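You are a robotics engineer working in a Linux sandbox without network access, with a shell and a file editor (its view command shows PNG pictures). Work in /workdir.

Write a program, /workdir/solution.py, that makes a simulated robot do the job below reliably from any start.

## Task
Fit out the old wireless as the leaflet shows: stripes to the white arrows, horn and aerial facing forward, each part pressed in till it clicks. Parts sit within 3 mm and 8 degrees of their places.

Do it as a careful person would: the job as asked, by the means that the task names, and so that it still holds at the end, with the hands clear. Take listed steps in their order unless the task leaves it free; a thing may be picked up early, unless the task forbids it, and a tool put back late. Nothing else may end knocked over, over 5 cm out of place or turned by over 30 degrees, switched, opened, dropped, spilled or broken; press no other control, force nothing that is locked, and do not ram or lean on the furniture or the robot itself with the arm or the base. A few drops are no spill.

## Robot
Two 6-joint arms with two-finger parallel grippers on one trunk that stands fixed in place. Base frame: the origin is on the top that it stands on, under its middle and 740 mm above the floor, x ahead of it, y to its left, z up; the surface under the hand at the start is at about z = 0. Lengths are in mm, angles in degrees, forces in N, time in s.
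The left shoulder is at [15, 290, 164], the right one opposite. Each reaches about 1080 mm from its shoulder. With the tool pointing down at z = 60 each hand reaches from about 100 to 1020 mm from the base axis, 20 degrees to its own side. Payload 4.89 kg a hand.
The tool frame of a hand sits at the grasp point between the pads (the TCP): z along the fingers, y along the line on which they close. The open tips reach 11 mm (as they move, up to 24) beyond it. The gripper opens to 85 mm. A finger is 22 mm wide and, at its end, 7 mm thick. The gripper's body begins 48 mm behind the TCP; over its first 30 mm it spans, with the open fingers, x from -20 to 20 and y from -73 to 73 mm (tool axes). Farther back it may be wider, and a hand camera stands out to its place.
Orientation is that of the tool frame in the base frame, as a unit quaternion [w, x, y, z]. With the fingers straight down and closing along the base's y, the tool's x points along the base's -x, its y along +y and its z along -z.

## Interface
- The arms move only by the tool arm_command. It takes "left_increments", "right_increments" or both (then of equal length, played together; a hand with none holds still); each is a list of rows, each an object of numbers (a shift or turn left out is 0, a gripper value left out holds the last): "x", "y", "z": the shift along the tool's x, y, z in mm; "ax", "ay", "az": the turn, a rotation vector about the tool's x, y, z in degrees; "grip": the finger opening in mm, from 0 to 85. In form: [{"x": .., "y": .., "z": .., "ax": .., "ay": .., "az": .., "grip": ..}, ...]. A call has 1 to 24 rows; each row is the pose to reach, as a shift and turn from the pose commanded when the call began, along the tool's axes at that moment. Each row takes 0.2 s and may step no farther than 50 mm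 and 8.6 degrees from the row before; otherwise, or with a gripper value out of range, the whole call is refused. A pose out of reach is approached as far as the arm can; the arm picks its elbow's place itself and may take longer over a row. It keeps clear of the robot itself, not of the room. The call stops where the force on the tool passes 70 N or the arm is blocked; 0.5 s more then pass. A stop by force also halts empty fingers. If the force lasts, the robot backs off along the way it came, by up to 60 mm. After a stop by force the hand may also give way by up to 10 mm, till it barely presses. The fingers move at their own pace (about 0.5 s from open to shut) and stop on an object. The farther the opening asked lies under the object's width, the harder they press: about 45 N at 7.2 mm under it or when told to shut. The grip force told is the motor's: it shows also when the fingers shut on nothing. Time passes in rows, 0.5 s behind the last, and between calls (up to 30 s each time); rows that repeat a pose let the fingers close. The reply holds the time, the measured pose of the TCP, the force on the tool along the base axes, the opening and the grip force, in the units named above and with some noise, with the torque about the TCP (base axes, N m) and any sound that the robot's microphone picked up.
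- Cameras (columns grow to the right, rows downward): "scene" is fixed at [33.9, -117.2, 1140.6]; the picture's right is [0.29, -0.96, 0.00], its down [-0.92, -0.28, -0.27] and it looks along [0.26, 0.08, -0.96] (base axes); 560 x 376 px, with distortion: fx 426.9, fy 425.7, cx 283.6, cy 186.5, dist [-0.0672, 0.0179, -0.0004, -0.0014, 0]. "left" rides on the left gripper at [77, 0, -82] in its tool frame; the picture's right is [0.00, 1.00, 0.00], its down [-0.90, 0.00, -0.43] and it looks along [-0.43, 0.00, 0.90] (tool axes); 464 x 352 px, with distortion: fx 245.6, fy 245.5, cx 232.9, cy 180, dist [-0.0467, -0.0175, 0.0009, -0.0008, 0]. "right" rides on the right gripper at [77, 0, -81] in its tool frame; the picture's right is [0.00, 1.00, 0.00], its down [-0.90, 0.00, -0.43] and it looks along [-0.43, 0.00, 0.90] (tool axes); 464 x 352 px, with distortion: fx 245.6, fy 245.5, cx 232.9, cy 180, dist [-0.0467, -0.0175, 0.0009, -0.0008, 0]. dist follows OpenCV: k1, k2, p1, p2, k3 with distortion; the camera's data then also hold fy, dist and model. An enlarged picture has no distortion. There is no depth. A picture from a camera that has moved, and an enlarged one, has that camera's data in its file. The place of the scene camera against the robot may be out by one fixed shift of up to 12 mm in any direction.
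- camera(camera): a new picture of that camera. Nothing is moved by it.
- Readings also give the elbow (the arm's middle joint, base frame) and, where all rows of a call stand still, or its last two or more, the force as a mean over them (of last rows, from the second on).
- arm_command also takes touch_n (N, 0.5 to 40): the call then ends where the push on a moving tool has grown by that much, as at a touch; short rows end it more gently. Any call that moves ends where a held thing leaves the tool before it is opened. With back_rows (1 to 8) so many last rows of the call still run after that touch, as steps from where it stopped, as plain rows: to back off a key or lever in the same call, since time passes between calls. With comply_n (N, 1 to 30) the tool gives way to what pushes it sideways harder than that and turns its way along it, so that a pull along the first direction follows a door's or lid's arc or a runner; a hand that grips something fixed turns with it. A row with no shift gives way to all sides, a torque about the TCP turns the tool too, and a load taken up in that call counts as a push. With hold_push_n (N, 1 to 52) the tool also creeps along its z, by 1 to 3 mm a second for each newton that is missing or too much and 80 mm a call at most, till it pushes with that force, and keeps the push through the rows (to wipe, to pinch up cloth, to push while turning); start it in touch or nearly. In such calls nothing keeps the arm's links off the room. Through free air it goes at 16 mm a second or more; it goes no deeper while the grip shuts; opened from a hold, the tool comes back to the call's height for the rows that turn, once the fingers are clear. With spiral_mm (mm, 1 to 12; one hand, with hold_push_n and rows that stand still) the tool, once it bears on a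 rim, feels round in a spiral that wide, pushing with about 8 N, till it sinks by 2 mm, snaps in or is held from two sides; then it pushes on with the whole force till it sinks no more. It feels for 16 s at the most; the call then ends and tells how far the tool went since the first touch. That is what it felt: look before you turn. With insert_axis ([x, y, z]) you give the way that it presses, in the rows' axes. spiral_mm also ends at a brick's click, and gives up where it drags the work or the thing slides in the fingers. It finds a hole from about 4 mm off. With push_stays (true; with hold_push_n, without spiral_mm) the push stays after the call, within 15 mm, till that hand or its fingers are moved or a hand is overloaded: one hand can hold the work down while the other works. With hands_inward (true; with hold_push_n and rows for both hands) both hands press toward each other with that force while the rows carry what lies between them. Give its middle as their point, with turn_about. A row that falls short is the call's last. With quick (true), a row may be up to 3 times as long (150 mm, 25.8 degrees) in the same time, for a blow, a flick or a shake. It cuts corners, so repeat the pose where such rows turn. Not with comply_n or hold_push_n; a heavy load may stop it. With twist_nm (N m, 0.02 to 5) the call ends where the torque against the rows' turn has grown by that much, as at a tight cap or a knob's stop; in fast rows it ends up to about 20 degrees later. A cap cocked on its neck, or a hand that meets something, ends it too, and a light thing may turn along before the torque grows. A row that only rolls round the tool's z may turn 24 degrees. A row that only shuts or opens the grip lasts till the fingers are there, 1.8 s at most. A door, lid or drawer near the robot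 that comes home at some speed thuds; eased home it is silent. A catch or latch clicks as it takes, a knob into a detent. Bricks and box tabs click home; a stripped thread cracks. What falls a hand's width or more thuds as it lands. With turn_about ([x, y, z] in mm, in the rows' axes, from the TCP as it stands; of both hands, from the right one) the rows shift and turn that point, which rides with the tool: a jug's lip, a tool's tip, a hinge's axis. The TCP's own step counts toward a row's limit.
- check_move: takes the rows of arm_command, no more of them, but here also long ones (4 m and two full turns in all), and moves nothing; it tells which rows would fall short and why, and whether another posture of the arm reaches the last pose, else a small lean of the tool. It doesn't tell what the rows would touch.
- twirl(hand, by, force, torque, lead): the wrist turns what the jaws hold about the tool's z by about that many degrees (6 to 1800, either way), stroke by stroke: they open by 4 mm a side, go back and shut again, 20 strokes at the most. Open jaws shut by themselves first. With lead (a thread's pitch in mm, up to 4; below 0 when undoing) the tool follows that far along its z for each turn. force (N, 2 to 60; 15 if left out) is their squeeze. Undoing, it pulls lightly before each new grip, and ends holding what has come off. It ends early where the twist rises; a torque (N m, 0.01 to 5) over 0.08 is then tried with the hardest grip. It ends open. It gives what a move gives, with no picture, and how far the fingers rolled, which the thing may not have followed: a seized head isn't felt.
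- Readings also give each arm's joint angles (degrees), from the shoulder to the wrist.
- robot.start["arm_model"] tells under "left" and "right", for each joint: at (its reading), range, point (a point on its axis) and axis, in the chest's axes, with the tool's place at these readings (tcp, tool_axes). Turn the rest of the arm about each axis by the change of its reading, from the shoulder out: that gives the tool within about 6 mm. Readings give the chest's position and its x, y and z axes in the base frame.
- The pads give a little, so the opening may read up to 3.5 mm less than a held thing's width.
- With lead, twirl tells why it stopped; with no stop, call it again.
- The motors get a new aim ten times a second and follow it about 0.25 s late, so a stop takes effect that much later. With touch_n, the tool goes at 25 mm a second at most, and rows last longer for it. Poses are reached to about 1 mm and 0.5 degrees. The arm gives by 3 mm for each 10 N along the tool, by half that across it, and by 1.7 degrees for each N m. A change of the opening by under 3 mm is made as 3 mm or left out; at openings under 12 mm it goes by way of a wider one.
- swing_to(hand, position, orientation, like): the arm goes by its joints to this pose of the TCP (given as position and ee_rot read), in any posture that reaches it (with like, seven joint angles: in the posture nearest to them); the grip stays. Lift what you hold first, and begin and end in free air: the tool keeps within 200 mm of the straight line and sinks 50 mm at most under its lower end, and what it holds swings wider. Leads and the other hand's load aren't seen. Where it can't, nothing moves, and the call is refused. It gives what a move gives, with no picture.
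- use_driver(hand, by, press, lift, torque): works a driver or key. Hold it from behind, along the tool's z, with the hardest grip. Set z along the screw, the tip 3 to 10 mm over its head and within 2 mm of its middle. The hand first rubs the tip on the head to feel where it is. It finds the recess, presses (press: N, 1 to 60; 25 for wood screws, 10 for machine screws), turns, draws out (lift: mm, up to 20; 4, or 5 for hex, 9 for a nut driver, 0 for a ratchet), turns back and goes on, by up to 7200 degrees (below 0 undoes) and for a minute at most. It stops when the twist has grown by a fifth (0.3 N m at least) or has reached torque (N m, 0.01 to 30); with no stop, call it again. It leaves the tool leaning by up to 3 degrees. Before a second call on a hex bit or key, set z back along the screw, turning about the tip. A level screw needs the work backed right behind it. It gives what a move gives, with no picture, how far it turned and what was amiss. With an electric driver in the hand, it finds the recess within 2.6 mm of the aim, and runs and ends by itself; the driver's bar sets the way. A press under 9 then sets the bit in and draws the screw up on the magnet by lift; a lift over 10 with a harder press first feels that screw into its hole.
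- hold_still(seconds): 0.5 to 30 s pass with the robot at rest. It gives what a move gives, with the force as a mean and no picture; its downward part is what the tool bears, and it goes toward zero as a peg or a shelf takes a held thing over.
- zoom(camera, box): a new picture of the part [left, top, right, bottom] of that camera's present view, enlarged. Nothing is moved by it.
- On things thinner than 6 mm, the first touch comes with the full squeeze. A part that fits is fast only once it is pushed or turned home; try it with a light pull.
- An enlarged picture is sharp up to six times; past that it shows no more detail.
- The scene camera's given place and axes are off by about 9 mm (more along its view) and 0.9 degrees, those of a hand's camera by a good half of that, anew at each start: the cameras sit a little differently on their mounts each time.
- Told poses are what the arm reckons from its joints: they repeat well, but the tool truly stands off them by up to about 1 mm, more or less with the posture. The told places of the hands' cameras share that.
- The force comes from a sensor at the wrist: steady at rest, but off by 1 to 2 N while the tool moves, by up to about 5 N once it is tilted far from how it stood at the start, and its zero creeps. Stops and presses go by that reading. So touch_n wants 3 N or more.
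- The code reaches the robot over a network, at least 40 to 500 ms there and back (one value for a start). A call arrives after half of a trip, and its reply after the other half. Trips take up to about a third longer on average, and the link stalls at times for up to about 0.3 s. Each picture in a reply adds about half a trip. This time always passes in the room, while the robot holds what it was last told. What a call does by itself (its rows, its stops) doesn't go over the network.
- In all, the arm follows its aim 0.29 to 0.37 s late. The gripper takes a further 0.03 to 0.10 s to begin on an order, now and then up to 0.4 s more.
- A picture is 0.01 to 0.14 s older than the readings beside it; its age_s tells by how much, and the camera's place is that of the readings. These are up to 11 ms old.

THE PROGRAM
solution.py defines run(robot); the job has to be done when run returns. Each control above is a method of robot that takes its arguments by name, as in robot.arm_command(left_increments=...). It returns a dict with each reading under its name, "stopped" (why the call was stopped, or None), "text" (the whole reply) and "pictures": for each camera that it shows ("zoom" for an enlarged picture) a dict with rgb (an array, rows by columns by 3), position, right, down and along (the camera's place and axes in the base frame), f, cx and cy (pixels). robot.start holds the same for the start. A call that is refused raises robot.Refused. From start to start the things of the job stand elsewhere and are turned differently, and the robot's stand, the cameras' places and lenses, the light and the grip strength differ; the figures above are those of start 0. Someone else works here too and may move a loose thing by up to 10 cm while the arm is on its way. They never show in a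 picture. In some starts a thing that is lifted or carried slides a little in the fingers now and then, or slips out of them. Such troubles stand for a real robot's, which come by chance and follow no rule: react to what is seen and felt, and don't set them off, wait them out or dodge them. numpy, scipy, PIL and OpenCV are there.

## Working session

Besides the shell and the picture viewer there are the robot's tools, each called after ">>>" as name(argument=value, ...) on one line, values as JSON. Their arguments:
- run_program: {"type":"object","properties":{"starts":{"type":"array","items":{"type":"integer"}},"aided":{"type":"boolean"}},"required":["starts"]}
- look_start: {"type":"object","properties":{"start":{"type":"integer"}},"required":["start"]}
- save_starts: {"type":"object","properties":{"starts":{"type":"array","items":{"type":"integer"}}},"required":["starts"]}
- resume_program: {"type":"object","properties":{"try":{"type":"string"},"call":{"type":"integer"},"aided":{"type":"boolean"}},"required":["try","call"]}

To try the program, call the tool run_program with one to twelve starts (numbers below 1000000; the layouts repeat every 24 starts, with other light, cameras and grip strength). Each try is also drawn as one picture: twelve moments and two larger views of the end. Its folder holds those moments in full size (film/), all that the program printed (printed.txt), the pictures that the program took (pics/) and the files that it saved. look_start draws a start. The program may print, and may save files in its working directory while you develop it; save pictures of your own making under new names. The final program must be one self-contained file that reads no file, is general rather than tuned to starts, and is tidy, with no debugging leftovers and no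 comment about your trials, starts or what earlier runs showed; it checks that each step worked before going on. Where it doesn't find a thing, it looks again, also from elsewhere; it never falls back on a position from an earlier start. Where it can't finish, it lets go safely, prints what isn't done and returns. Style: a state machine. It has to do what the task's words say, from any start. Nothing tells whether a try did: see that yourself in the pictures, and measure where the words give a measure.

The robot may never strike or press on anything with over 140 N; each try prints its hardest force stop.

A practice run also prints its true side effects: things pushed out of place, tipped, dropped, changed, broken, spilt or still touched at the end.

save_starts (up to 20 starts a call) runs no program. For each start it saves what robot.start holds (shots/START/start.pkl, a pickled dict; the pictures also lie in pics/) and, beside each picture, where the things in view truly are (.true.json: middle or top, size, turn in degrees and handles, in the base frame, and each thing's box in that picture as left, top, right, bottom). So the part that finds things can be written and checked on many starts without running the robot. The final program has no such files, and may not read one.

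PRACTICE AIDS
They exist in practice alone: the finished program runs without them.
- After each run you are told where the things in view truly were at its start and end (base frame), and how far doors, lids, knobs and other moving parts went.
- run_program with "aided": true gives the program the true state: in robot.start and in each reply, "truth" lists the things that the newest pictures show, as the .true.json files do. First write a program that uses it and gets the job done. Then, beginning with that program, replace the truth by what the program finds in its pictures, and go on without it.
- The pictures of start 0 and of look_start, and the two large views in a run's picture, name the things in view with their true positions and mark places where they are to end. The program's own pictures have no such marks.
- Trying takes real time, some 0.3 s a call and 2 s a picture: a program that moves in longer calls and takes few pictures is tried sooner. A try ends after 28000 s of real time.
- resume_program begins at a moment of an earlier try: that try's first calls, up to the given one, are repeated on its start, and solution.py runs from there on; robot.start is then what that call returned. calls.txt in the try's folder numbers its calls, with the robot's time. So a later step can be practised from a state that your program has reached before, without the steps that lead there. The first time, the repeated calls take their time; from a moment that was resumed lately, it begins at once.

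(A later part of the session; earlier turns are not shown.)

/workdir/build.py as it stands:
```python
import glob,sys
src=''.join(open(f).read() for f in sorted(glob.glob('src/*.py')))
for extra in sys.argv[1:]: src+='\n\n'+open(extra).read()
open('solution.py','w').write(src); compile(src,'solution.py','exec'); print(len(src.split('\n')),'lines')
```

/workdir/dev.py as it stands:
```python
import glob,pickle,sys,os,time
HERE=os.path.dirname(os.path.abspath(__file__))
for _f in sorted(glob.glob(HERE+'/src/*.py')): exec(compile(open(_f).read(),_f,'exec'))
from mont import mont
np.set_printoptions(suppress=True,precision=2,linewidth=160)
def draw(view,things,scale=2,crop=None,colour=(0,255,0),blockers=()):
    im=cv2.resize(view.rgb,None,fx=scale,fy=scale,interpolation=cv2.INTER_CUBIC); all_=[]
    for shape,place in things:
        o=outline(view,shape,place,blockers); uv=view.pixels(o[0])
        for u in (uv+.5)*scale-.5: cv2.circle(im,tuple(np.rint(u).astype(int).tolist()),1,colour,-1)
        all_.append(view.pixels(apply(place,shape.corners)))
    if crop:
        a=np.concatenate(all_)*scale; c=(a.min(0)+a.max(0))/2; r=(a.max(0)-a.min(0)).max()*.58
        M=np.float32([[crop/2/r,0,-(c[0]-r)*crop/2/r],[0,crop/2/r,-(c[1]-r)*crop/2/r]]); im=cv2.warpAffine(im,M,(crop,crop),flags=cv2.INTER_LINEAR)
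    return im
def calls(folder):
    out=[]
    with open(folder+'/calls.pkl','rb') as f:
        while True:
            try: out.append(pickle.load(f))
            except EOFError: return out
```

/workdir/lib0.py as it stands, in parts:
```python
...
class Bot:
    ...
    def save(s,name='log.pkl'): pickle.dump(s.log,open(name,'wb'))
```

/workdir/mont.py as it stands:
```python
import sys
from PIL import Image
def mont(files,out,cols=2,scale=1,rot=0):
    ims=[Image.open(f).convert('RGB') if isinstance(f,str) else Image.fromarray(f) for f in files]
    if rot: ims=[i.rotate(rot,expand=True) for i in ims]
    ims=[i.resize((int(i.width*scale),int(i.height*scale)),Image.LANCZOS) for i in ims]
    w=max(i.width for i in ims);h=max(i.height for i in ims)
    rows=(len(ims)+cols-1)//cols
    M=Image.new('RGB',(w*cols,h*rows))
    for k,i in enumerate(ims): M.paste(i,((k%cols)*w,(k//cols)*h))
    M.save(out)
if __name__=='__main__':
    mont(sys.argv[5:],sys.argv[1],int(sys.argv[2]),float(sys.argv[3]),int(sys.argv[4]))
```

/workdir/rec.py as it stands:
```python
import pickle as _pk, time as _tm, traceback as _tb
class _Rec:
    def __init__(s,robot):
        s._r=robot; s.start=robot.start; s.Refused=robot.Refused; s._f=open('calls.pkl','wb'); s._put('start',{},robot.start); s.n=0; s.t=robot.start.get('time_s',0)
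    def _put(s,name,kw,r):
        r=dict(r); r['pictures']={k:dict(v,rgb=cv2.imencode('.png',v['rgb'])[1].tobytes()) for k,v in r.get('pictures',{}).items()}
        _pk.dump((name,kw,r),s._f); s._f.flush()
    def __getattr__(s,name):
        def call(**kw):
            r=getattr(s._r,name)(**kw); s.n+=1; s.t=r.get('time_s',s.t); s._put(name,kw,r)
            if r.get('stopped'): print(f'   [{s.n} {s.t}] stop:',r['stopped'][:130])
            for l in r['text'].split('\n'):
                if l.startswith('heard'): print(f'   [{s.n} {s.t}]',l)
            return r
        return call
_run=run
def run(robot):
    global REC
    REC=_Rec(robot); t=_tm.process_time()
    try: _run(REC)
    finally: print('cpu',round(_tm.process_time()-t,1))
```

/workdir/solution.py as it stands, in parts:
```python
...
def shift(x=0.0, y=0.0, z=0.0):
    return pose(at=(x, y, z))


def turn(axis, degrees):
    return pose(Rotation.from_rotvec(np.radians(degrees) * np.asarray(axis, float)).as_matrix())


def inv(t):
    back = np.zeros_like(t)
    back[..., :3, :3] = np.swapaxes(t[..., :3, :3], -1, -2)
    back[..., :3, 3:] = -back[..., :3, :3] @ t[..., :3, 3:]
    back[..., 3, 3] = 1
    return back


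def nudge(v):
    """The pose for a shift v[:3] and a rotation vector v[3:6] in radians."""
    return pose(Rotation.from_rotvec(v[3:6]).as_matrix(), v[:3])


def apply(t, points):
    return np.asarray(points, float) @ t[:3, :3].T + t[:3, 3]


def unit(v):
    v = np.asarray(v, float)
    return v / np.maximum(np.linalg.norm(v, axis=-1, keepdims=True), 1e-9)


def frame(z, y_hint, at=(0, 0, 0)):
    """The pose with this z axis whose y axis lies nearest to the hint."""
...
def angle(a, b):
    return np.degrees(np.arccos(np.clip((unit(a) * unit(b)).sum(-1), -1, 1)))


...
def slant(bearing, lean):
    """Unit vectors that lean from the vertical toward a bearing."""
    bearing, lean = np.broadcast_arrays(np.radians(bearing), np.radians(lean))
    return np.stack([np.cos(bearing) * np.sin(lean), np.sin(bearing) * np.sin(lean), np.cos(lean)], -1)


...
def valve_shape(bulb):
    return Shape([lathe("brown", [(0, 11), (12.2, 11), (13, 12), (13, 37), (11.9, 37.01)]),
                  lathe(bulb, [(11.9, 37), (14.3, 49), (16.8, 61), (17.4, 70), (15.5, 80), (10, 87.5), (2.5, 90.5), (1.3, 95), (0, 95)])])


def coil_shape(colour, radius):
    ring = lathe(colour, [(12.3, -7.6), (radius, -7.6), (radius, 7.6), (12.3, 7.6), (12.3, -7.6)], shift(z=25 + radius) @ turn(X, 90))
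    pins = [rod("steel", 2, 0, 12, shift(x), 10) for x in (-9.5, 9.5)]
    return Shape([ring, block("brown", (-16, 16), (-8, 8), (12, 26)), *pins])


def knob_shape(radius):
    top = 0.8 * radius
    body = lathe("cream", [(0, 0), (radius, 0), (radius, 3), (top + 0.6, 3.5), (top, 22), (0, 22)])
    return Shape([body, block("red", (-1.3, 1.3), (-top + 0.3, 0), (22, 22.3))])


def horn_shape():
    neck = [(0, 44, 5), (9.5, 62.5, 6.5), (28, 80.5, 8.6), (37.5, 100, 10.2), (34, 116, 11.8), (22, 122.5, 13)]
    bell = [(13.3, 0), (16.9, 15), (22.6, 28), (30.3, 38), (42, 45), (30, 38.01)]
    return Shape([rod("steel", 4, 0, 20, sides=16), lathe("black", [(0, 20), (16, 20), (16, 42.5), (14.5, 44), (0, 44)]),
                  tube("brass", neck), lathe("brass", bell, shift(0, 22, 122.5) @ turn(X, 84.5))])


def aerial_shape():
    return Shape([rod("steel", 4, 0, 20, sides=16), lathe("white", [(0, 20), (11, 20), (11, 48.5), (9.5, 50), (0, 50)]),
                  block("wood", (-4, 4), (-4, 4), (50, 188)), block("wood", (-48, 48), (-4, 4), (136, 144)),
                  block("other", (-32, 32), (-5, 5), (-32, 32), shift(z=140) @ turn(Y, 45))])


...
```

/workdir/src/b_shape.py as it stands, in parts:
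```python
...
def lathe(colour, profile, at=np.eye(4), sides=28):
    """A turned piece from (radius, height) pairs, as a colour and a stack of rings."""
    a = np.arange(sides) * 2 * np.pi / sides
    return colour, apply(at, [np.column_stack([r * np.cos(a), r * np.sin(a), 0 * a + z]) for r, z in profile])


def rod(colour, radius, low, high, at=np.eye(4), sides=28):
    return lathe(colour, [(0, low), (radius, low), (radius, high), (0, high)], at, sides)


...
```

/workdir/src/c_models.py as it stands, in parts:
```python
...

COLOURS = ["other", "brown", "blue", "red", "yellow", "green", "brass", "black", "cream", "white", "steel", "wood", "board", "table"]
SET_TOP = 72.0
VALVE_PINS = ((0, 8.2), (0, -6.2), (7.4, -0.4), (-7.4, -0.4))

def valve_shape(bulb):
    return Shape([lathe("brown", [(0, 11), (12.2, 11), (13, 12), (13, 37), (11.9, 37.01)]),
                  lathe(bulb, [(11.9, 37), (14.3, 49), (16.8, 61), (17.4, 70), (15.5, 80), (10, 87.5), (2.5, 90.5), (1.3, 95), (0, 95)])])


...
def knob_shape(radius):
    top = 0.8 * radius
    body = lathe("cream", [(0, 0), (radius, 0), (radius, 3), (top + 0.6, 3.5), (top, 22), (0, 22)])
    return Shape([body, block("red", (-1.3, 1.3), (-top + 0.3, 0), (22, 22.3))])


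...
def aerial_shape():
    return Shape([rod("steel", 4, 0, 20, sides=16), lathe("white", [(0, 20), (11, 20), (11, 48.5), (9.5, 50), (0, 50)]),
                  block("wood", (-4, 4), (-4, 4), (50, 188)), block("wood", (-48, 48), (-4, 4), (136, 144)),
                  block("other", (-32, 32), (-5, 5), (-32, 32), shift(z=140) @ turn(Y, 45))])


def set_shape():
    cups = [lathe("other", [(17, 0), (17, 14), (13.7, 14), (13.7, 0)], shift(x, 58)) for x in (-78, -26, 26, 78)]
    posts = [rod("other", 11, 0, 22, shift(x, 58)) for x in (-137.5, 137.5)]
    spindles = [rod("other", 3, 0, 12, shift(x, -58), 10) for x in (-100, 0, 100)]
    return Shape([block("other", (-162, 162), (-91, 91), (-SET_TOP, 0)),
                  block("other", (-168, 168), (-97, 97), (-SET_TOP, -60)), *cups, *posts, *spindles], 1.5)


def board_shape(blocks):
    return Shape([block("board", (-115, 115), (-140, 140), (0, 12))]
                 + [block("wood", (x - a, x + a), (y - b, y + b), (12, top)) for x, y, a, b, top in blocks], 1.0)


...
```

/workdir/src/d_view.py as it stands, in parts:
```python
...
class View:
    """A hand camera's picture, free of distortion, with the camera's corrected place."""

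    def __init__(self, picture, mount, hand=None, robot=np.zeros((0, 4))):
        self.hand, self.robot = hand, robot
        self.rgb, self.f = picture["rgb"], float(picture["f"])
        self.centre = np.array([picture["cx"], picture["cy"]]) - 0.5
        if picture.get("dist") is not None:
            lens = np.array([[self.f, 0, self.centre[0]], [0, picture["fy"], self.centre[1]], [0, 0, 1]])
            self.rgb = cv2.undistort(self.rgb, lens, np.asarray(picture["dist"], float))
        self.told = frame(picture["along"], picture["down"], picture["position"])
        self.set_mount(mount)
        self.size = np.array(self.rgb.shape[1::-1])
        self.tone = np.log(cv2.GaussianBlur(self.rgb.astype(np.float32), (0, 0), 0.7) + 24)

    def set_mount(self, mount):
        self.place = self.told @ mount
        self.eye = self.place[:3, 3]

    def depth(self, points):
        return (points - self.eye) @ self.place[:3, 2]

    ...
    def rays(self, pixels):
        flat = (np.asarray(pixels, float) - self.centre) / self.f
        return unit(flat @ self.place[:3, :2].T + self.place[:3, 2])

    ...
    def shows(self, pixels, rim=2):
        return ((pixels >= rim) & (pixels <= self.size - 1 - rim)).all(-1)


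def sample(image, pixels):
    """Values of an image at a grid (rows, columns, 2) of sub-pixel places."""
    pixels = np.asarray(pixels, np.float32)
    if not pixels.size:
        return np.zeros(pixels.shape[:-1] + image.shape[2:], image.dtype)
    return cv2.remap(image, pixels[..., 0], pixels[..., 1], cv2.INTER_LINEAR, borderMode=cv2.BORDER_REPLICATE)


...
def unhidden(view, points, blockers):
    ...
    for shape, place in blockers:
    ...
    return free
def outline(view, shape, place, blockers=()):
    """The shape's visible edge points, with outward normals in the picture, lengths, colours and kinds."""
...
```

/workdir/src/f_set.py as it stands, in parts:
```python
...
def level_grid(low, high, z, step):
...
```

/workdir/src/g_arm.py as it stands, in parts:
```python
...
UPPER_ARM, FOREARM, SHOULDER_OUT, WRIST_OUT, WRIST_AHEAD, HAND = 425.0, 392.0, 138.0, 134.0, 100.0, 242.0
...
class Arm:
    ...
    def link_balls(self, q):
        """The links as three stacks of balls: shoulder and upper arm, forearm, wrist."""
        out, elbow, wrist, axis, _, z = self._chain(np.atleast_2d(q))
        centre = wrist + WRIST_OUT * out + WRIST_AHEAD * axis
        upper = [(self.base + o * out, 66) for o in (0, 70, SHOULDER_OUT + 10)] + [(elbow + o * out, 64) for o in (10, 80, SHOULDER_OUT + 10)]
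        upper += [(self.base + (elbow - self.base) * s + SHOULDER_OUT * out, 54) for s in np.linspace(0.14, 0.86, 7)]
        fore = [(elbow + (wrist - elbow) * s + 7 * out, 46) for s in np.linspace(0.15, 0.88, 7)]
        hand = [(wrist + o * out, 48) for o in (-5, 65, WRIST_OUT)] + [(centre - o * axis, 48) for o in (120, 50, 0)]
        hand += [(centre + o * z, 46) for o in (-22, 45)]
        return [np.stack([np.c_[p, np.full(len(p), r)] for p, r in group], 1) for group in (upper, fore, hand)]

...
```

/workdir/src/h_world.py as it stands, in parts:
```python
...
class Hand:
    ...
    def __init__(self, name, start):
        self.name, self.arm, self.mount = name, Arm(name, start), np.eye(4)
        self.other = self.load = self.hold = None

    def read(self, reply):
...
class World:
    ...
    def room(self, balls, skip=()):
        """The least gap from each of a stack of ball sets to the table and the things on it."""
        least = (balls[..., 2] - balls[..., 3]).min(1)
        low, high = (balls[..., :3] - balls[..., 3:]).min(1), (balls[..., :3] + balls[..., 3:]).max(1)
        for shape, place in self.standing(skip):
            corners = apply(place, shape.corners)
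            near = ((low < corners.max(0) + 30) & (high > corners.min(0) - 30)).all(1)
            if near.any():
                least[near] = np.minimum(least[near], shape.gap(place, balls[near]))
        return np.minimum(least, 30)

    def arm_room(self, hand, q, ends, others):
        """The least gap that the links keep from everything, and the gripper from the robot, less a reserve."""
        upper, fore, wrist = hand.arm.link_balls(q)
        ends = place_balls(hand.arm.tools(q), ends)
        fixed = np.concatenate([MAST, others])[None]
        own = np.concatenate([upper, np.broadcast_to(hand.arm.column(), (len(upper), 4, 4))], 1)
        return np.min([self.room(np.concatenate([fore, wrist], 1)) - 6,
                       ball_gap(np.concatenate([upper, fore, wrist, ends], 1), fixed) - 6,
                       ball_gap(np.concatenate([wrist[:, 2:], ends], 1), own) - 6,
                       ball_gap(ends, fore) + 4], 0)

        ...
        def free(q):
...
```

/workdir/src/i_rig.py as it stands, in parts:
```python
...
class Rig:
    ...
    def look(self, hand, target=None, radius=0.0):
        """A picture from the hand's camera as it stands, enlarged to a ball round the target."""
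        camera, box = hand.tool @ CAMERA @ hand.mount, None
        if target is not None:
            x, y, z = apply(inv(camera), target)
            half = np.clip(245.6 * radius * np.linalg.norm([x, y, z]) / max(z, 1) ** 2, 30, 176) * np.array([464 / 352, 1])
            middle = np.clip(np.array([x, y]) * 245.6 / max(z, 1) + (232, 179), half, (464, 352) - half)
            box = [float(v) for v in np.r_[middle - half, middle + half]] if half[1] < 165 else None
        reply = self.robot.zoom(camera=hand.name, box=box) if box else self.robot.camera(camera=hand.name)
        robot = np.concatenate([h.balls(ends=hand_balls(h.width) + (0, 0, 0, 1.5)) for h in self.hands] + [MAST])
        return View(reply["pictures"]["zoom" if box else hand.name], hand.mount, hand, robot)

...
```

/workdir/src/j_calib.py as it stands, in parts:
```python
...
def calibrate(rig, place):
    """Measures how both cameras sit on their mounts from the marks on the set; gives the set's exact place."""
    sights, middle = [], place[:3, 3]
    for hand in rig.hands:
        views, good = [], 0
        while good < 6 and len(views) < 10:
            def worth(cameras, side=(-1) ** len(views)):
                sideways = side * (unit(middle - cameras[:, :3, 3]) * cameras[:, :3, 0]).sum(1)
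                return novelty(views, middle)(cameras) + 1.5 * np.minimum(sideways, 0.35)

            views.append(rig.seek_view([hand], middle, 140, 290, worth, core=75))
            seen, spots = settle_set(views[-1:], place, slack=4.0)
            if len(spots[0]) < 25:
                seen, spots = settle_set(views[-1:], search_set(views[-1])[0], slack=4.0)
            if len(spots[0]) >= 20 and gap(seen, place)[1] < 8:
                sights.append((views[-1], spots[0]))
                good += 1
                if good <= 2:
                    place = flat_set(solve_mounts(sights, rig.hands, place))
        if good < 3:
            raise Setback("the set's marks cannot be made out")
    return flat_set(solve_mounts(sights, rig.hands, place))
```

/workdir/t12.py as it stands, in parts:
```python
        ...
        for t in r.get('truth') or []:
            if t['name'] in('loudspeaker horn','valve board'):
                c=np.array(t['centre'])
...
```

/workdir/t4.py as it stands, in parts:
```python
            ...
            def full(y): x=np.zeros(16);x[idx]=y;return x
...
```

```bash
cd /workdir
python - <<'E'
p='src/g_arm.py'; s=open(p).read()
s=s.replace("upper = [(self.base + o * out, 66) for o in (0, 70, SHOULDER_OUT + 10)] + [(elbow + o * out, 64) for o in (10, 80, SHOULDER_OUT + 10)]",
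"upper = [(self.base + o * out, 63) for o in (30, 75, 118, 158)] + [(elbow + o * out, 62) for o in (25, 85, 145)]")
open(p,'w').write(s)
p='src/h_world.py'; s=open(p).read()
s=s.replace("self.room(np.concatenate([fore, wrist], 1)) - 6,","self.room(np.concatenate([fore, wrist], 1)) - 6, self.room(upper[:, :4]) + 4,")
s=s.replace("        return np.minimum(least, 30)\n","        return np.minimum(least, 30.0)\n")
open(p,'w').write(s)
E
cat > src/e_fit.py <<'E'


# ---------------------------------------------------------------- fitting a shape to pictures

STEPS = np.linspace(-1, 1, 41)


def edge_profiles(view, shape, place, blockers, reach):
    """Along a line across each visible edge point: how much each step looks like that edge."""
    points, normals, lengths, colours, rim = outline(view, shape, place, blockers)
    scale = view.f / view.depth(points)
    pixels = view.pixels(points)[:, None] + normals[:, None] * (scale[:, None] * STEPS * reach)[..., None]
    across = normals[:, None] * np.maximum(0.8, scale * reach / 30)[:, None, None]
    contrast = np.linalg.norm(sample(view.tone, pixels + across) - sample(view.tone, pixels - across), axis=-1)
    strength = contrast ** 2 / (contrast + 0.15)
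    like = strength ** 3
    if view.odds is not None:
        depth = normals[:, None] * np.maximum(2.2, scale * 0.3 * reach)[:, None, None]
        inner, outer = (view.share(pixels + side * depth, colours[:, None]) for side in (-1, 1))
        like = np.minimum(strength, 0.35) ** 2 * strength * np.where(rim[:, None], (0.03 + inner) * (1.15 - outer), 1.0)
    like = like / (like.max(1, keepdims=True, initial=0) + 1e-5)
    outward = unit(np.cross(view.rays(view.pixels(points)), np.cross(normals @ view.place[:3, :2].T, view.place[:3, 2])))
    outward *= np.sign(((outward @ view.place[:3, :2]) * normals).sum(1))[:, None]
    return points, outward, lengths * np.where(rim, 1.0, 0.6), like, strength


def fit(shape, place, views, blockers=(), reaches=(6, 3, 1.5), sway=(30, 30, 30, 30, 30, 30), about=None, anchor=None, wobbles=None):
    """The place at which the shape's edges lie on those in the views, and the share of them that does.

    It may differ from the anchor by about sway (mm and degrees, in the frame about); each view may be off by its wobble."""
    anchor = place if anchor is None else anchor
    about = anchor @ shift(*shape.middle) if about is None else about
    wobbles = np.full(len(views), 0.7) if wobbles is None else np.asarray(wobbles, float)
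    prior = 1 / np.r_[np.array(sway) * np.r_[1, 1, 1, np.radians([1, 1, 1])], np.repeat(wobbles, 3)] ** 2
    offsets = np.zeros((len(views), 3))
    for reach in reaches:
        rows, likes, weights = [], [], []
        for k, view in enumerate(views):
            points, outward, lengths, like, _ = edge_profiles(view, shape, shift(*offsets[k]) @ place, blockers, reach)
            local, row = outward @ about[:3, :3], np.zeros((len(points), len(prior)))
            row[:, :6] = np.c_[local, np.cross(apply(inv(about), points), local)]
            row[:, 6 + 3 * k:9 + 3 * k] = outward
            rows.append(row), likes.append(like), weights.append(lengths)
        rows, likes, weights = map(np.concatenate, (rows, likes, weights))
        so_far = inv(about) @ place @ inv(anchor) @ about
        so_far = np.r_[so_far[:3, 3], Rotation.from_matrix(so_far[:3, :3]).as_rotvec(), offsets.ravel()]
        x = np.zeros(len(prior))
        for spread in np.geomspace(0.7, 0.18, 10) * reach:
            odds = likes * np.exp(-0.5 * ((STEPS * reach - (rows @ x)[:, None]) / spread) ** 2)
            total = odds.sum(1) + 1e-9
            trust = weights * total / (total + 0.3) / (12 * (0.1 + spread ** 2))
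            x = np.linalg.solve(rows.T @ (rows * trust[:, None]) + np.diag(prior), rows.T @ (trust * (odds @ STEPS) * reach / total) - prior * so_far)
        place, offsets = about @ nudge(x) @ inv(about) @ place, offsets + x[6:].reshape(-1, 3)
    return place, support(shape, [shift(*offset) @ place for offset in offsets], views, blockers)


def support(shape, places, views, blockers=()):
    """The share of the shape's visible edges that the views bear out."""
    found, whole = 0.0, 40.0
    for view, place in zip(views, places):
        _, _, lengths, like, strength = edge_profiles(view, shape, place, blockers, 3.0)
        near = np.abs(STEPS) * 3 < 0.4 + 0.6 * view.depth(apply(place, shape.middle)) / view.f
        found += lengths @ (np.sqrt(like) * np.minimum(strength / 0.06, 1))[:, near].max(1, initial=0)
        whole += lengths.sum()
    return found / whole
E
python - <<'E'
p='/workdir/src/d_view.py'; s=open(p).read()
s=s.replace("+ 24)\n","+ 24)\n        self.odds = None\n",1)
open(p,'w').write(s)
E
cat >> dev.py <<'E'
def unpack(d):
    T=d['place']; return View(dict(rgb=d['rgb'],f=d['f'],cx=d['centre'][0]+.5,cy=d['centre'][1]+.5,along=T[:3,2],down=T[:3,1],position=T[:3,3]),np.eye(4),d['hand'],d['robot'])
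def data(st): return pickle.load(open(glob.glob(HERE+f'/runs/00[78]_start{st}/data.pkl')[0],'rb'))
E
cat > t13.py <<'E'
from dev import *
SH={'radio valve':valve_shape('steel'),'output valve':valve_shape('blue'),48:coil_shape('red',24),56:coil_shape('yellow',28),64:coil_shape('green',32),'small knob':knob_shape(16),'large tuning knob':knob_shape(22),'loudspeaker horn':horn_shape(),'frame aerial':aerial_shape()}
def key(t): return int(t['size'][0]) if 'coil' in t['name'] else t['name']
def label(st):
    D=data(st); out=[]
    for t,vs in D['close']:
        V=[unpack(v) for v in vs]; sh=SH[key(t)]; c=np.array(t['centre']); H=[]
        tilt=t['tilt']
        if tilt<3: H=[turn(Z,t['yaw'])]
        else:
            for a in range(0,360,12):
                if 'valve' in t['name']: H.append(frame(slant(a,tilt),Z)); continue
                z=slant(a,tilt); h=slant(t['yaw'],90); n=np.cross(Z,h); x=np.cross(n,z)
                if 'coil' in t['name']: H.append(frame(z,Z)); continue
                if np.linalg.norm(x)<.05: continue
                x=unit(x)*np.sign(x@h); H.append(frame(z,np.cross(z,x)))
                if 'horn' in t['name']: H+= [frame(z,Z),frame(z,np.cross(z,Z)),frame(z,-np.cross(z,Z))]
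        H=[shift(*c)@R@shift(*-sh.middle) for R in H]
        sway=(4,4,4,20,20,.01 if 'valve' in t['name'] else 20)
        R=[fit(sh,T,V[:1],reaches=(8,3),sway=sway) for T in H] if len(H)>1 else [(H[0],1)]
        R.sort(key=lambda r:-r[1]); R=[fit(sh,T,V,reaches=(5,3,1.5),sway=sway) for T,_ in R[:3]]
        T,q=max(R,key=lambda r:r[1]); out.append((T,q))
        print(st,str(key(t))[:12],c,apply(T,sh.middle)-c,'tilt',tilt,round(angle(T[:3,2],Z)),'q',round(q,2),flush=True)
    return out
if __name__=='__main__':
    from multiprocessing import Pool
    t=time.time(); L=Pool(2).map(label,range(12),1); pickle.dump(L,open('labels.pkl','wb')); print(time.time()-t)
E
OMP_NUM_THREADS=1 OPENBLAS_NUM_THREADS=1 python t13.py > v/lab.txt; tail -1 v/lab.txt; sort -n -s -k1,1 v/lab.txt | awk '$1==0||$1==1||$NF<0.6' | cut -c1-110
```

```text
22.799818515777588
0 56 [ 330. -325.   55.] [-0.86 -0.03  0.49] tilt 0 1 q 0.76
0 large tuning [ 181. -324.   20.] [-0.44  0.73  0.35] tilt 28 28 q 0.71
0 frame aerial [ 430. -250.  110.] [-0.08  0.8  -1.2 ] tilt 0 0 q 0.75
0 small knob [ 290. -236.   23.] [-0.58  0.09 -0.13] tilt 0 0 q 0.63
0 64 [ 330. -175.   58.] [-0.72 -0.15  1.72] tilt 0 1 q 0.8
0 small knob [ 218. -160.   23.] [-0.84  0.2   0.28] tilt 0 0 q 0.65
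0 48 [ 395. -142.   20.] [-0.8  -0.69 -0.58] tilt 91 90 q 0.74
0 radio valve [478. 288.  22.] [ 3.53 -2.48 -4.15] tilt 102 105 q 0.68
0 loudspeaker  [345. 306.  34.] [-0.23  1.25  1.33] tilt 79 80 q 0.87
0 output valve [302. 401.  27.] [1.89 5.23 0.11] tilt 86 85 q 0.89
0 radio valve [232. 433.  27.] [-4.2  -3.79 -0.59] tilt 86 86 q 0.73
0 radio valve [388. 437.  27.] [ 0.5   3.71 -3.07] tilt 86 89 q 0.62
1 56 [ 317. -431.   55.] [ 0.34 -0.63  0.54] tilt 0 1 q 0.84
1 48 [ 251. -370.   20.] [-0.11 -1.66 -1.  ] tilt 91 90 q 0.79
1 frame aerial [ 420. -361.  110.] [ 0.79  0.24 -0.99] tilt 0 0 q 0.79
1 large tuning [ 181. -354.   23.] [-0.24 -0.35 -0.42] tilt 0 0 q 0.72
1 64 [ 323. -281.   58.] [ 1.32 -0.14  1.69] tilt 0 0 q 0.85
1 small knob [ 234. -277.   23.] [-0.17 -0.57 -0.91] tilt 0 1 q 0.69
1 small knob [ 409. -274.   23.] [ 0.53 -0.17 -0.46] tilt 0 0 q 0.67
1 loudspeaker  [180. 234.  50.] [ 0.45  0.86 -1.05] tilt 101 101 q 0.85
1 radio valve [300. 236.  27.] [-1.5   3.82 -3.45] tilt 86 89 q 0.73
1 radio valve [430. 240.  63.] [ 0.58 -0.62  2.74] tilt 0 1 q 0.66
1 output valve [244. 326.  27.] [-0.15 -6.21 -0.34] tilt 86 86 q 0.88
1 radio valve [299. 380.  27.] [-1.33 -4.63 -4.09] tilt 84 86 q 0.71
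3 loudspeaker  [198. 329.  51.] [-0.4   5.38 -1.81] tilt 103 101 q 0.55
7 radio valve [436. 404.  63.] [1.37 1.96 0.89] tilt 0 10 q 0.28
7 radio valve [217. 418.  27.] [0.3  1.03 1.63] tilt 86 70 q 0.22
9 loudspeaker  [262. 326. 101.] [ 2.16  2.33 -1.73] tilt 0 3 q 0.25
9 radio valve [378. 378.  41.] [ 0.94 -9.01  5.17] tilt 84 74 q 0.28
9 output valve [413. 437.  28.] [ 3.74 -0.16 -2.72] tilt 85 102 q 0.32
9 radio valve [245. 448.  27.] [ 6.72 -8.82 -2.63] tilt 86 97 q 0.17
9 output valve [443. 450.  28.] [-2.32 -1.3  -4.34] tilt 86 87 q 0.33
9 radio valve [310. 451.  27.] [-2.89  5.   -1.97] tilt 86 83 q 0.26
9 radio valve [338. 472.  27.] [ 5.04  4.87 -8.84] tilt 86 116 q 0.43
9 radio valve [273. 474.  27.] [ 2.19 -2.19 -5.15] tilt 86 102 q 0.29
11 small knob [ 273. -198.   23.] [-0.1  -0.3  -0.19] tilt 0 1 q 0.55
```

```bash
cd /workdir; cat > t14.py <<'E'
from t13 import *
L=pickle.load(open('labels.pkl','rb')); ims=[]
for st in(0,1,2,4):
    for (t,vs),(T,q) in zip(data(st)['close'],L[st]):
        if t['name']=='radio valve' and len(ims)<24:
            for v in vs: ims.append(draw(unpack(v),[(SH[key(t)],T)],2,230))
mont(ims,'v/a.png',6)
E
python t14.py
```

```text
(no output)
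```

View /workdir/v/a.png

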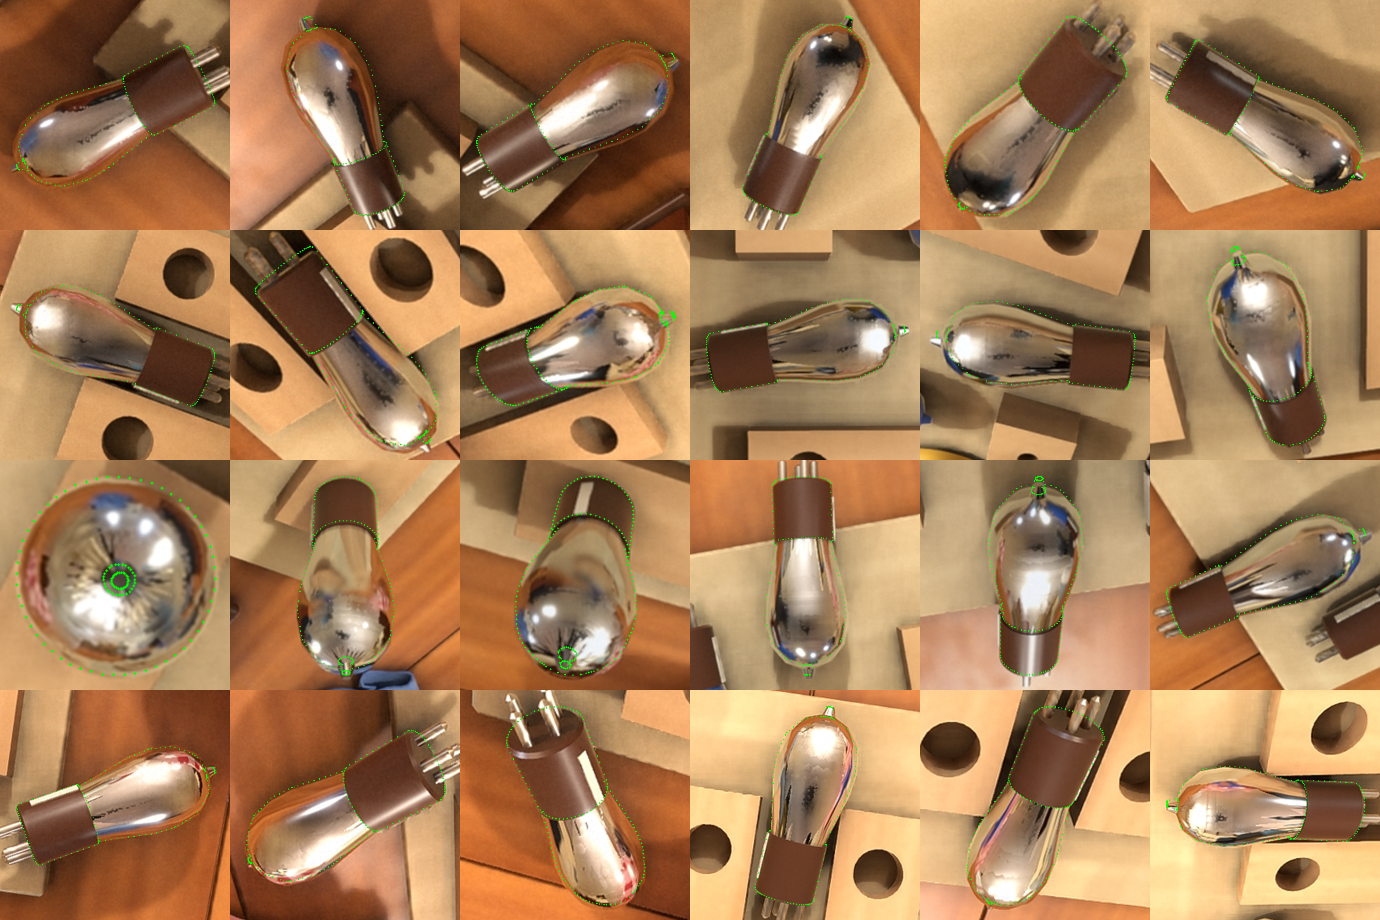

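```bash
cd /workdir; cat > t15.py <<'E'
from t13 import *
L=pickle.load(open('labels.pkl','rb')); rows=[]
BO={'valve board':board_shape([(0,25,65,20,26),(0,100,65,20,26),(50,-85,20,20,36)]),'coil board':board_shape([(0,0,115,14,26),(0,100,20,20,36)])}
SET=set_shape()
for st in (0,1,2,3,4,5,6,8,10,11):
    D=data(st); things=[(SH[key(t)],T) for (t,vs),(T,q) in zip(D['close'],L[st])]
    boards=[(BO[t['name']],shift(*t['centre'][:2])@turn(Z,t['yaw'])) for t in D['truth'] if t['name'] in BO]
    allv=[(0,unpack(v)) for v in D['survey']]+[(1,unpack(v)) for t,vs in D['close'] for v in vs[:2]]
    blk=things+boards+[(SET,D['set'])]
    for vi,(close,v) in enumerate(allv):
        rgb=cv2.GaussianBlur(v.rgb,(0,0),.7)
        def add(P,c):
            if len(P)>120: i=np.random.choice(len(P),120,False); P,c=P[i],c[i]
            if not len(P): return
            ok=unhidden(v,P,blk); P,c=P[ok],c[ok]
            if len(P): rows.append(np.c_[sample(rgb,v.pixels(P)[None])[0],c,np.full((len(P),4),(st,v.hand=='left',close,vi))])
        for sh,T in things+boards:
            P=apply(T,sh.skin_at); n=sh.skin_normal@T[:3,:3].T; ok=((unit(v.eye-P)*n).sum(1)>.7)&v.shows(v.pixels(P))&(sh.skin_colour>0)
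            add(P[ok],sh.skin_colour[ok])
        P=np.random.uniform((150,-500,0),(490,500,0),(400,3)); P=P[v.shows(v.pixels(P))]; add(P,np.full(len(P),COLOURS.index('table')))
        P=apply(D['set'],np.random.uniform((-155,-85,0),(155,30,0),(100,3))); P=P[v.shows(v.pixels(P))]; add(P,np.full(len(P),0))
R=np.concatenate(rows); np.save('col.npy',R)
E
python t15.py; cat > t16.py <<'E'
from dev import *
R=np.load('col.npy'); t=np.log(R[:,:3]+24); u=t[:,0]-t[:,1]; w=t[:,1]-t[:,2]; b=t.mean(1)
ims=[]
for c,name in enumerate(COLOURS):
    m=R[:,3]==c; print(name,m.sum(),*[np.percentile(x[m],[5,25,50,75,95]) for x in(u,w,b)])
    H=np.histogram2d(w[m],u[m],(200,200),((-1,1.5),(-1,1.5)))[0][::-1]; im=np.zeros((200,200,3),np.uint8); im[::40]=60;im[:,::40]=60; im[120]=110; im[:,80]=110
    im=np.maximum(im,(np.clip(np.log1p(H)/np.log1p(H.max()),0,1)**.7*255).astype(np.uint8)[...,None]); cv2.putText(im,name,(3,14),0,.5,(255,255,0)); ims.append(im)
mont(ims,'v/a.png',7)
for st in np.unique(R[:,4]):
  print(st,*[f"| {n} "+' '.join('%.2f,%.2f'%(np.median(u[m]),np.median(w[m])) for h in(0,1) for m in [(R[:,4]==st)&(R[:,5]==h)&(R[:,3]==COLOURS.index(n))]) for n in('other','board','table')])
E
python t16.py
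```

```text
other 1602 [0.02 0.08 0.1  0.13 0.22] [0.06 0.1  0.12 0.14 0.23] [4.08 4.21 4.32 4.61 5.15]
brown 13070 [0.1  0.28 0.36 0.41 0.46] [0.08 0.19 0.25 0.3  0.39] [4.14 4.32 4.44 4.6  5.05]
blue 6081 [-0.34 -0.25 -0.18 -0.1   0.01] [-0.48 -0.44 -0.39 -0.32 -0.15] [4.61 4.78 4.88 5.01 5.29]
red 7306 [0.42 0.76 0.87 0.92 1.  ] [0.04 0.13 0.16 0.19 0.3 ] [4.25 4.49 4.62 4.74 4.94]
yellow 5132 [0.06 0.22 0.27 0.3  0.36] [0.68 0.89 0.98 1.05 1.13] [4.74 4.9  5.01 5.11 5.28]
green 4506 [-0.59 -0.43 -0.39 -0.35 -0.25] [0.33 0.41 0.45 0.47 0.52] [4.5  4.68 4.78 4.87 5.01]
brass 10525 [0.   0.23 0.35 0.4  0.48] [0.06 0.66 0.83 0.91 1.03] [4.35 4.54 4.72 5.09 5.58]
black 1216 [0.05 0.1  0.13 0.16 0.29] [0.05 0.1  0.12 0.17 0.32] [4.04 4.22 4.31 4.5  5.01]
cream 14564 [-0.07  0.08  0.13  0.16  0.35] [0.12 0.23 0.26 0.28 0.33] [4.74 5.17 5.34 5.44 5.53]
white 1105 [-0.08  0.08  0.12  0.16  0.22] [0.06 0.17 0.2  0.22 0.27] [4.99 5.21 5.33 5.46 5.57]
steel 17728 [-0.01  0.08  0.14  0.19  0.31] [0.   0.1  0.16 0.25 0.36] [4.29 4.79 4.99 5.2  5.55]
wood 17321 [0.07 0.2  0.25 0.28 0.36] [0.24 0.32 0.35 0.39 0.44] [4.1  4.97 5.17 5.3  5.41]
board 13810 [-0.01  0.14  0.17  0.2   0.25] [0.19 0.28 0.31 0.34 0.38] [4.66 5.04 5.2  5.32 5.46]
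table 7441 [0.25 0.41 0.46 0.5  0.55] [0.26 0.42 0.49 0.55 0.63] [4.26 4.65 4.84 4.99 5.19]
0 | other 0.09,0.10 0.13,0.12 | board 0.16,0.32 0.20,0.32 | table 0.45,0.46 0.47,0.49
1 | other 0.08,0.09 0.10,0.08 | board 0.18,0.31 0.15,0.27 | table 0.43,0.43 0.42,0.47
2 | other 0.14,0.12 0.14,0.13 | board 0.21,0.31 0.19,0.31 | table 0.50,0.52 0.46,0.49
3 | other 0.14,0.16 0.19,0.18 | board 0.19,0.36 0.15,0.34 | table 0.48,0.51 0.55,0.63
4 | other nan,nan 0.10,0.14 | board 0.18,0.31 0.17,0.31 | table 0.48,0.51 0.48,0.56
5 | other 0.09,0.11 0.05,0.08 | board 0.15,0.31 0.13,0.26 | table 0.43,0.47 0.42,0.49
6 | other -0.06,0.02 0.12,0.11 | board -0.02,0.19 0.17,0.26 | table 0.27,0.36 0.47,0.52
8 | other 0.18,0.15 0.14,0.13 | board 0.24,0.32 0.19,0.28 | table 0.54,0.50 0.48,0.50
10 | other 0.10,0.10 0.08,0.10 | board 0.20,0.35 0.12,0.27 | table 0.48,0.53 0.41,0.49
11 | other 0.06,0.11 0.10,0.14 | board 0.17,0.35 0.14,0.30 | table 0.48,0.52 0.45,0.56
numpy/_core/fromnumeric.py:3860: RuntimeWarning: Mean of empty slice.
  return _methods._mean(a, axis=axis, dtype=dtype,
numpy/_core/_methods.py:144: RuntimeWarning: invalid value encountered in scalar divide
  ret = ret.dtype.type(ret / rcount)
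```

View /workdir/v/a.png

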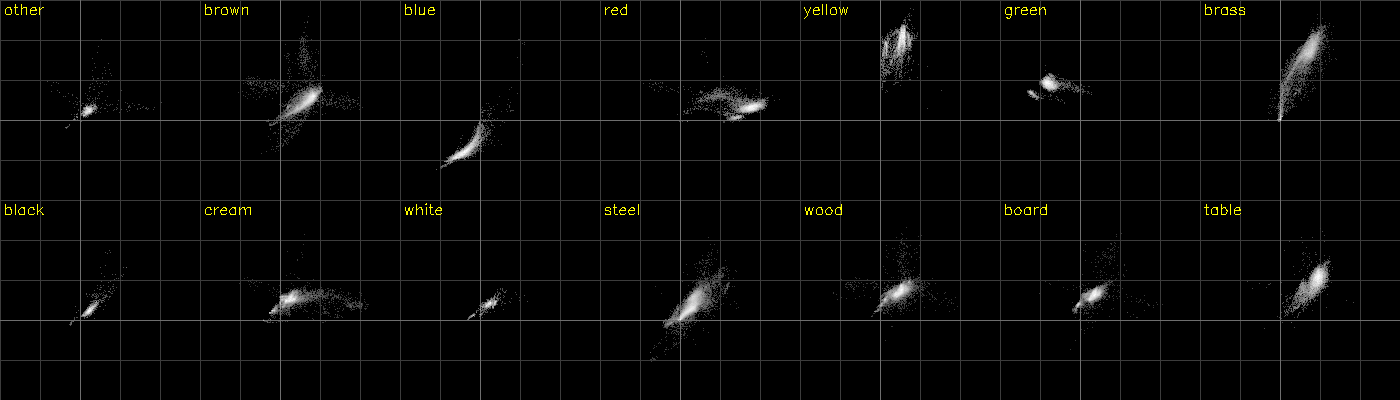

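```bash
cd /workdir; cat >> src/f_set.py <<'E'


def white_balance(views, place):
    """Gains for red, green and blue that make the set's black top neutral."""
    points = apply(place, level_grid((-150, -85), (150, 30), 0, 3.0).reshape(-1, 3))
    logs = np.log(np.concatenate([sample(cv2.blur(v.rgb, (5, 5)), v.pixels(points[unhidden(v, points, ())])[None])[0] for v in views]) + 1.0)
    return np.exp(-np.median(logs - logs.mean(1, keepdims=True), 0)).astype(np.float32)
E
python - <<'E'
p='/workdir/src/d_view.py'; s=open(p).read()
s=s.replace("def __init__(self, picture, mount, hand=None, robot=np.zeros((0, 4))):\n        self.hand, self.robot = hand, robot","def __init__(self, picture, hand, robot):\n        self.hand, self.robot = hand, robot")
s=s.replace("        self.set_mount(mount)\n","        self.set_mount(hand.mount)\n")
s=s.replace("cv2.GaussianBlur(self.rgb.astype(np.float32), (0, 0), 0.7) + 24)","cv2.GaussianBlur(self.rgb * hand.gains, (0, 0), 0.7) + 24)")
open(p,'w').write(s)
p='/workdir/src/i_rig.py'; s=open(p).read()
s=s.replace("hand.name], hand.mount, hand, robot)","hand.name], hand, robot)"); open(p,'w').write(s)
p='/workdir/src/h_world.py'; s=open(p).read()
s=s.replace("        self.other = self.load","        self.gains = np.ones(3, np.float32)\n        self.other = self.load"); open(p,'w').write(s)
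p='/workdir/src/j_calib.py'; s=open(p).read()
s=s.replace('''cannot be made out")
''','''cannot be made out")
        hand.gains = white_balance([view for view, _ in sights if view.hand is hand], place)
'''); open(p,'w').write(s)
p='/workdir/dev.py'; s=open(p).read()
s=s[:s.index('def unpack')]+'''from types import SimpleNamespace as NS
def decode(p): return dict(p,rgb=cv2.imdecode(np.frombuffer(p['rgb'],np.uint8),1))
def unpack(d):
    T=d['place']; return View(dict(rgb=d['rgb'],f=d['f'],cx=d['centre'][0]+.5,cy=d['centre'][1]+.5,along=T[:3,2],down=T[:3,1],position=T[:3,3]),NS(name=d['hand'],mount=np.eye(4),gains=d['gains']),d['robot'])
def data(st):
    f=glob.glob(HERE+f'/runs/00[78]_start{st}')[0]; D=pickle.load(open(f+'/data.pkl','rb'))
    if 'gains' not in D:
        C=[(kw['camera'],decode(list(r['pictures'].values())[0])) for n,kw,r in calls(f) if n in('zoom','camera')][1:13]
        D['gains']={h:white_balance([View(p,NS(mount=np.eye(4),gains=np.ones(3,np.float32)),np.zeros((0,4))) for c,p in C if c==h][:5],D['set']) for h in('left','right')}
        for v in D['survey']+[v for t,vs in D['close'] for v in vs]: v['gains']=D['gains'][v['hand']]
        pickle.dump(D,open(f+'/data.pkl','wb'))
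    return D
'''
open(p,'w').write(s)
E
sed -i "s/rgb=cv2.GaussianBlur(v.rgb,(0,0),.7)/rgb=np.exp(v.tone)-24/; s/v.hand=='left'/v.hand.name=='left'/" t15.py; python t15.py; cat > t16.py <<'E'
from dev import *
R=np.load('col.npy'); t=np.log(R[:,:3]+24); F=np.c_[t[:,0]-t[:,1],t[:,1]-t[:,2],t.mean(1)]
M=[]
for c,name in enumerate(COLOURS):
    x=F[R[:,3]==c]; w=np.ones(len(x))
    for _ in range(30):
        mu=w@x/w.sum(); d=x-mu; C=(d*w[:,None]).T@d/len(x); w=7/(4+(d@np.linalg.inv(C)*d).sum(1))
    s=np.sqrt(np.diag(C)); K=C/s/s[:,None]; print(name.ljust(7),mu,s.round(3),K[0,1].round(2),K[0,2].round(2),K[1,2].round(2)); M.append((mu,C))
u,w=F[:,0],F[:,1]
for st in np.unique(R[:,4]):
  print(st,*[f"| {n} "+' '.join('%.2f,%.2f'%(np.median(u[m]),np.median(w[m])) for h in(0,1) for m in [(R[:,4]==st)&(R[:,5]==h)&(R[:,3]==COLOURS.index(n))]) for n in('board','table')])
E
python t16.py 2>&1 | grep -v -i warn
```

```text
other   [-0.01 -0.    4.38] [0.03 0.03 0.26] 0.67 -0.85 -0.59
brown   [0.23 0.14 4.44] [0.07 0.07 0.19] 0.75 -0.65 -0.66
blue    [-0.32 -0.55  4.9 ] [0.07 0.06 0.15] 0.89 0.11 0.28
red     [0.74 0.03 4.6 ] [0.09 0.04 0.15] -0.15 -0.19 -0.36
yellow  [0.12 0.87 4.99] [0.04 0.1  0.13] 0.57 -0.75 -0.48
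green   [-0.52  0.31  4.77] [0.04 0.03 0.13] -0.31 -0.12 -0.38
brass   [0.19 0.7  4.74] [0.11 0.22 0.31] 0.91 -0.91 -0.77
black   [0.01 0.01 4.37] [0.04 0.05 0.21] 0.9 -0.72 -0.6
cream   [-0.03  0.1   5.33] [0.05 0.03 0.15] 0.67 -0.74 -0.6
white   [-0.03  0.03  5.32] [0.04 0.04 0.14] 0.85 -0.7 -0.56
steel   [-0.    0.02  5.02] [0.07 0.09 0.29] 0.82 -0.66 -0.46
wood    [0.1  0.21 5.14] [0.04 0.04 0.23] 0.79 -0.66 -0.53
board   [0.03 0.16 5.18] [0.03 0.03 0.17] 0.79 -0.67 -0.48
table   [0.32 0.38 4.8 ] [0.04 0.07 0.22] 0.61 -0.49 -0.09
0.0 | board 0.05,0.20 0.03,0.16 | table 0.34,0.37 0.32,0.35
1.0 | board 0.04,0.18 0.01,0.14 | table 0.30,0.33 0.29,0.35
2.0 | board 0.03,0.15 0.03,0.16 | table 0.32,0.39 0.30,0.37
3.0 | board 0.03,0.17 -0.09,0.09 | table 0.33,0.36 0.32,0.44
4.0 | board 0.03,0.18 0.02,0.14 | table 0.33,0.40 0.34,0.41
5.0 | board 0.04,0.17 0.02,0.14 | table 0.33,0.36 0.31,0.40
6.0 | board 0.07,0.19 0.01,0.13 | table 0.36,0.37 0.32,0.42
8.0 | board 0.01,0.14 0.01,0.14 | table 0.32,0.36 0.31,0.39
10.0 | board 0.05,0.19 0.03,0.14 | table 0.33,0.38 0.32,0.40
11.0 | board 0.02,0.15 0.00,0.12 | table 0.33,0.38 0.32,0.41
```

```bash
cd /workdir; python - <<'E'
p='src/c_models.py'; s=open(p).read()
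a=s.index('COLOURS = ['); b=s.index('SET_TOP =')
s=s[:a]+'''# For each material: log red/green, log green/blue and log brightness, their spreads, and how common it is.
PALETTE = {"other": (0.1, 0.1, 4.8, 0.45, 0.45, 0.6, 6), "brown": (0.24, 0.14, 4.42, 0.075, 0.07, 0.22, 3),
           "blue": (-0.32, -0.55, 4.9, 0.10, 0.11, 0.3, 1), "red": (0.72, 0.04, 4.62, 0.17, 0.11, 0.25, 2),
           "yellow": (0.11, 0.88, 5.02, 0.06, 0.14, 0.2, 1), "green": (-0.5, 0.31, 4.78, 0.11, 0.09, 0.25, 1),
           "brass": (0.21, 0.70, 4.72, 0.09, 0.20, 0.33, 2), "black": (0.0, 0.0, 4.3, 0.055, 0.06, 0.27, 8),
           "cream": (-0.03, 0.08, 5.37, 0.055, 0.05, 0.16, 4), "steel": (0.0, 0.0, 4.98, 0.07, 0.08, 0.32, 5),
           "wood": (0.1, 0.21, 5.15, 0.05, 0.05, 0.25, 6), "board": (0.03, 0.16, 5.13, 0.045, 0.045, 0.22, 12),
           "table": (0.32, 0.38, 4.78, 0.06, 0.085, 0.28, 20)}
COLOURS = list(PALETTE)
'''+s[b:]
s=s.replace('lathe("white"','lathe("cream"')
s=s.replace('''(1.3, 95), (0, 95)])])''','''(1.3, 95), (0, 95)]),
                  *[rod("steel", 1.6, 0.5, 11, shift(x, y), 8) for x, y in VALVE_PINS if pins]])''').replace("def valve_shape(bulb):","def valve_shape(bulb, pins=False):")
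open(p,'w').write(s)
p='src/d_view.py'; s=open(p).read()
s=s.replace("        self.odds = None\n","")
s=s.replace('''    def depth(self, points):''','''    @cached_property
    def odds(self):
        """For each pixel, the chance that it shows each material."""
        red, green, blue = np.moveaxis(self.tone, -1, 0)
        odds = np.empty(red.shape + (len(PALETTE),), np.float32)
        for k, (u0, w0, b0, du, dw, db, common) in enumerate(PALETTE.values()):
            b = ((red + green + blue) / 3 - b0) / db
            u, w = (red - green - u0) / du + 0.5 * b, (green - blue - w0) / dw + 0.4 * b
            odds[..., k] = common / (du * dw * db) * (1 + (b * b + 1.3 * u * u + 1.8 * (w - 0.6 * u) ** 2) / 6) ** -4.5
        return odds / odds.sum(-1, keepdims=True)

    @cached_property
    def open(self):
        """Which pixels the robot leaves free."""
        mask = np.ones(self.rgb.shape[:2], np.uint8)
        for ball in self.robot[self.depth(self.robot[:, :3]) > self.robot[:, 3] + 12]:
            cv2.circle(mask, np.int32(self.pixels(ball[:3])).tolist(), int(ball[3] * self.f / self.depth(ball[:3])), 0, -1)
        return mask

    def at(self, pixels):
        cells = np.clip(np.rint(pixels), 0, self.size - 1).astype(int)
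        return cells[..., 1], cells[..., 0]

    def share(self, pixels, colours):
        return np.where(colours > 0, self.odds[(*self.at(pixels), colours)], 0.4)

    def depth(self, points):''')
open(p,'w').write(s)
p='src/a_geom.py'; s=open(p).read()
s="from functools import cached_property\n\n"+s; open(p,'w').write(s)
p='src/e_fit.py'; s=open(p).read()
a=s.index("    like = strength ** 3"); b=s.index("    outward = unit(")
s=s[:a]+'''    depth = normals[:, None] * np.maximum(2.2, scale * 0.3 * reach)[:, None, None]
    inner, outer = (view.share(pixels + side * depth, colours[:, None]) for side in (-1, 1))
    like = np.minimum(strength, 0.35) ** 2 * strength * np.where(rim[:, None], (0.05 + inner) * (1.15 - outer), 1.0)
    like = like / (like.max(1, keepdims=True, initial=0) + 1e-5)
    # A mirror shows its surroundings at its rim, so only a slender piece of one has a sure outline.
    local = apply(inv(place), points)
    mirror = (colours == COLOURS.index("steel")) & (np.hypot(local[:, 0], local[:, 1]) > 10.5)
    lengths = lengths * np.where(mirror, 0.04, np.where(rim, 1.0, 0.6))
'''+s[b:]
s=s.replace("return points, outward, lengths * np.where(rim, 1.0, 0.6), like, strength","return points, outward, lengths, like, strength")
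open(p,'w').write(s)
E
cat > t17.py <<'E'
from dev import *
PAL=dict(other=(255,0,255),brown=(120,50,20),blue=(0,0,255),red=(255,0,0),yellow=(255,255,0),green=(0,200,0),brass=(255,160,0),black=(0,0,0),cream=(255,255,255),steel=(0,255,255),wood=(200,160,130),board=(130,130,100),table=(70,60,50))
def paint(v): return (v.odds@np.array([PAL[c] for c in COLOURS],np.float32)*(v.open[...,None]*.6+.4)).astype(np.uint8)
if __name__=='__main__':
    ims=[]
    for st,k in((0,1),(2,5),(3,9),(6,3),(8,14),(10,0)):
        v=unpack(data(st)['survey'][k]); t=time.time(); ims+=[v.rgb[:352],paint(v)[:352]]; print(time.time()-t)
    mont(ims,'v/a.png',4,.75)
E
python t17.py | tail -1
```

```text
0.02178359031677246
```

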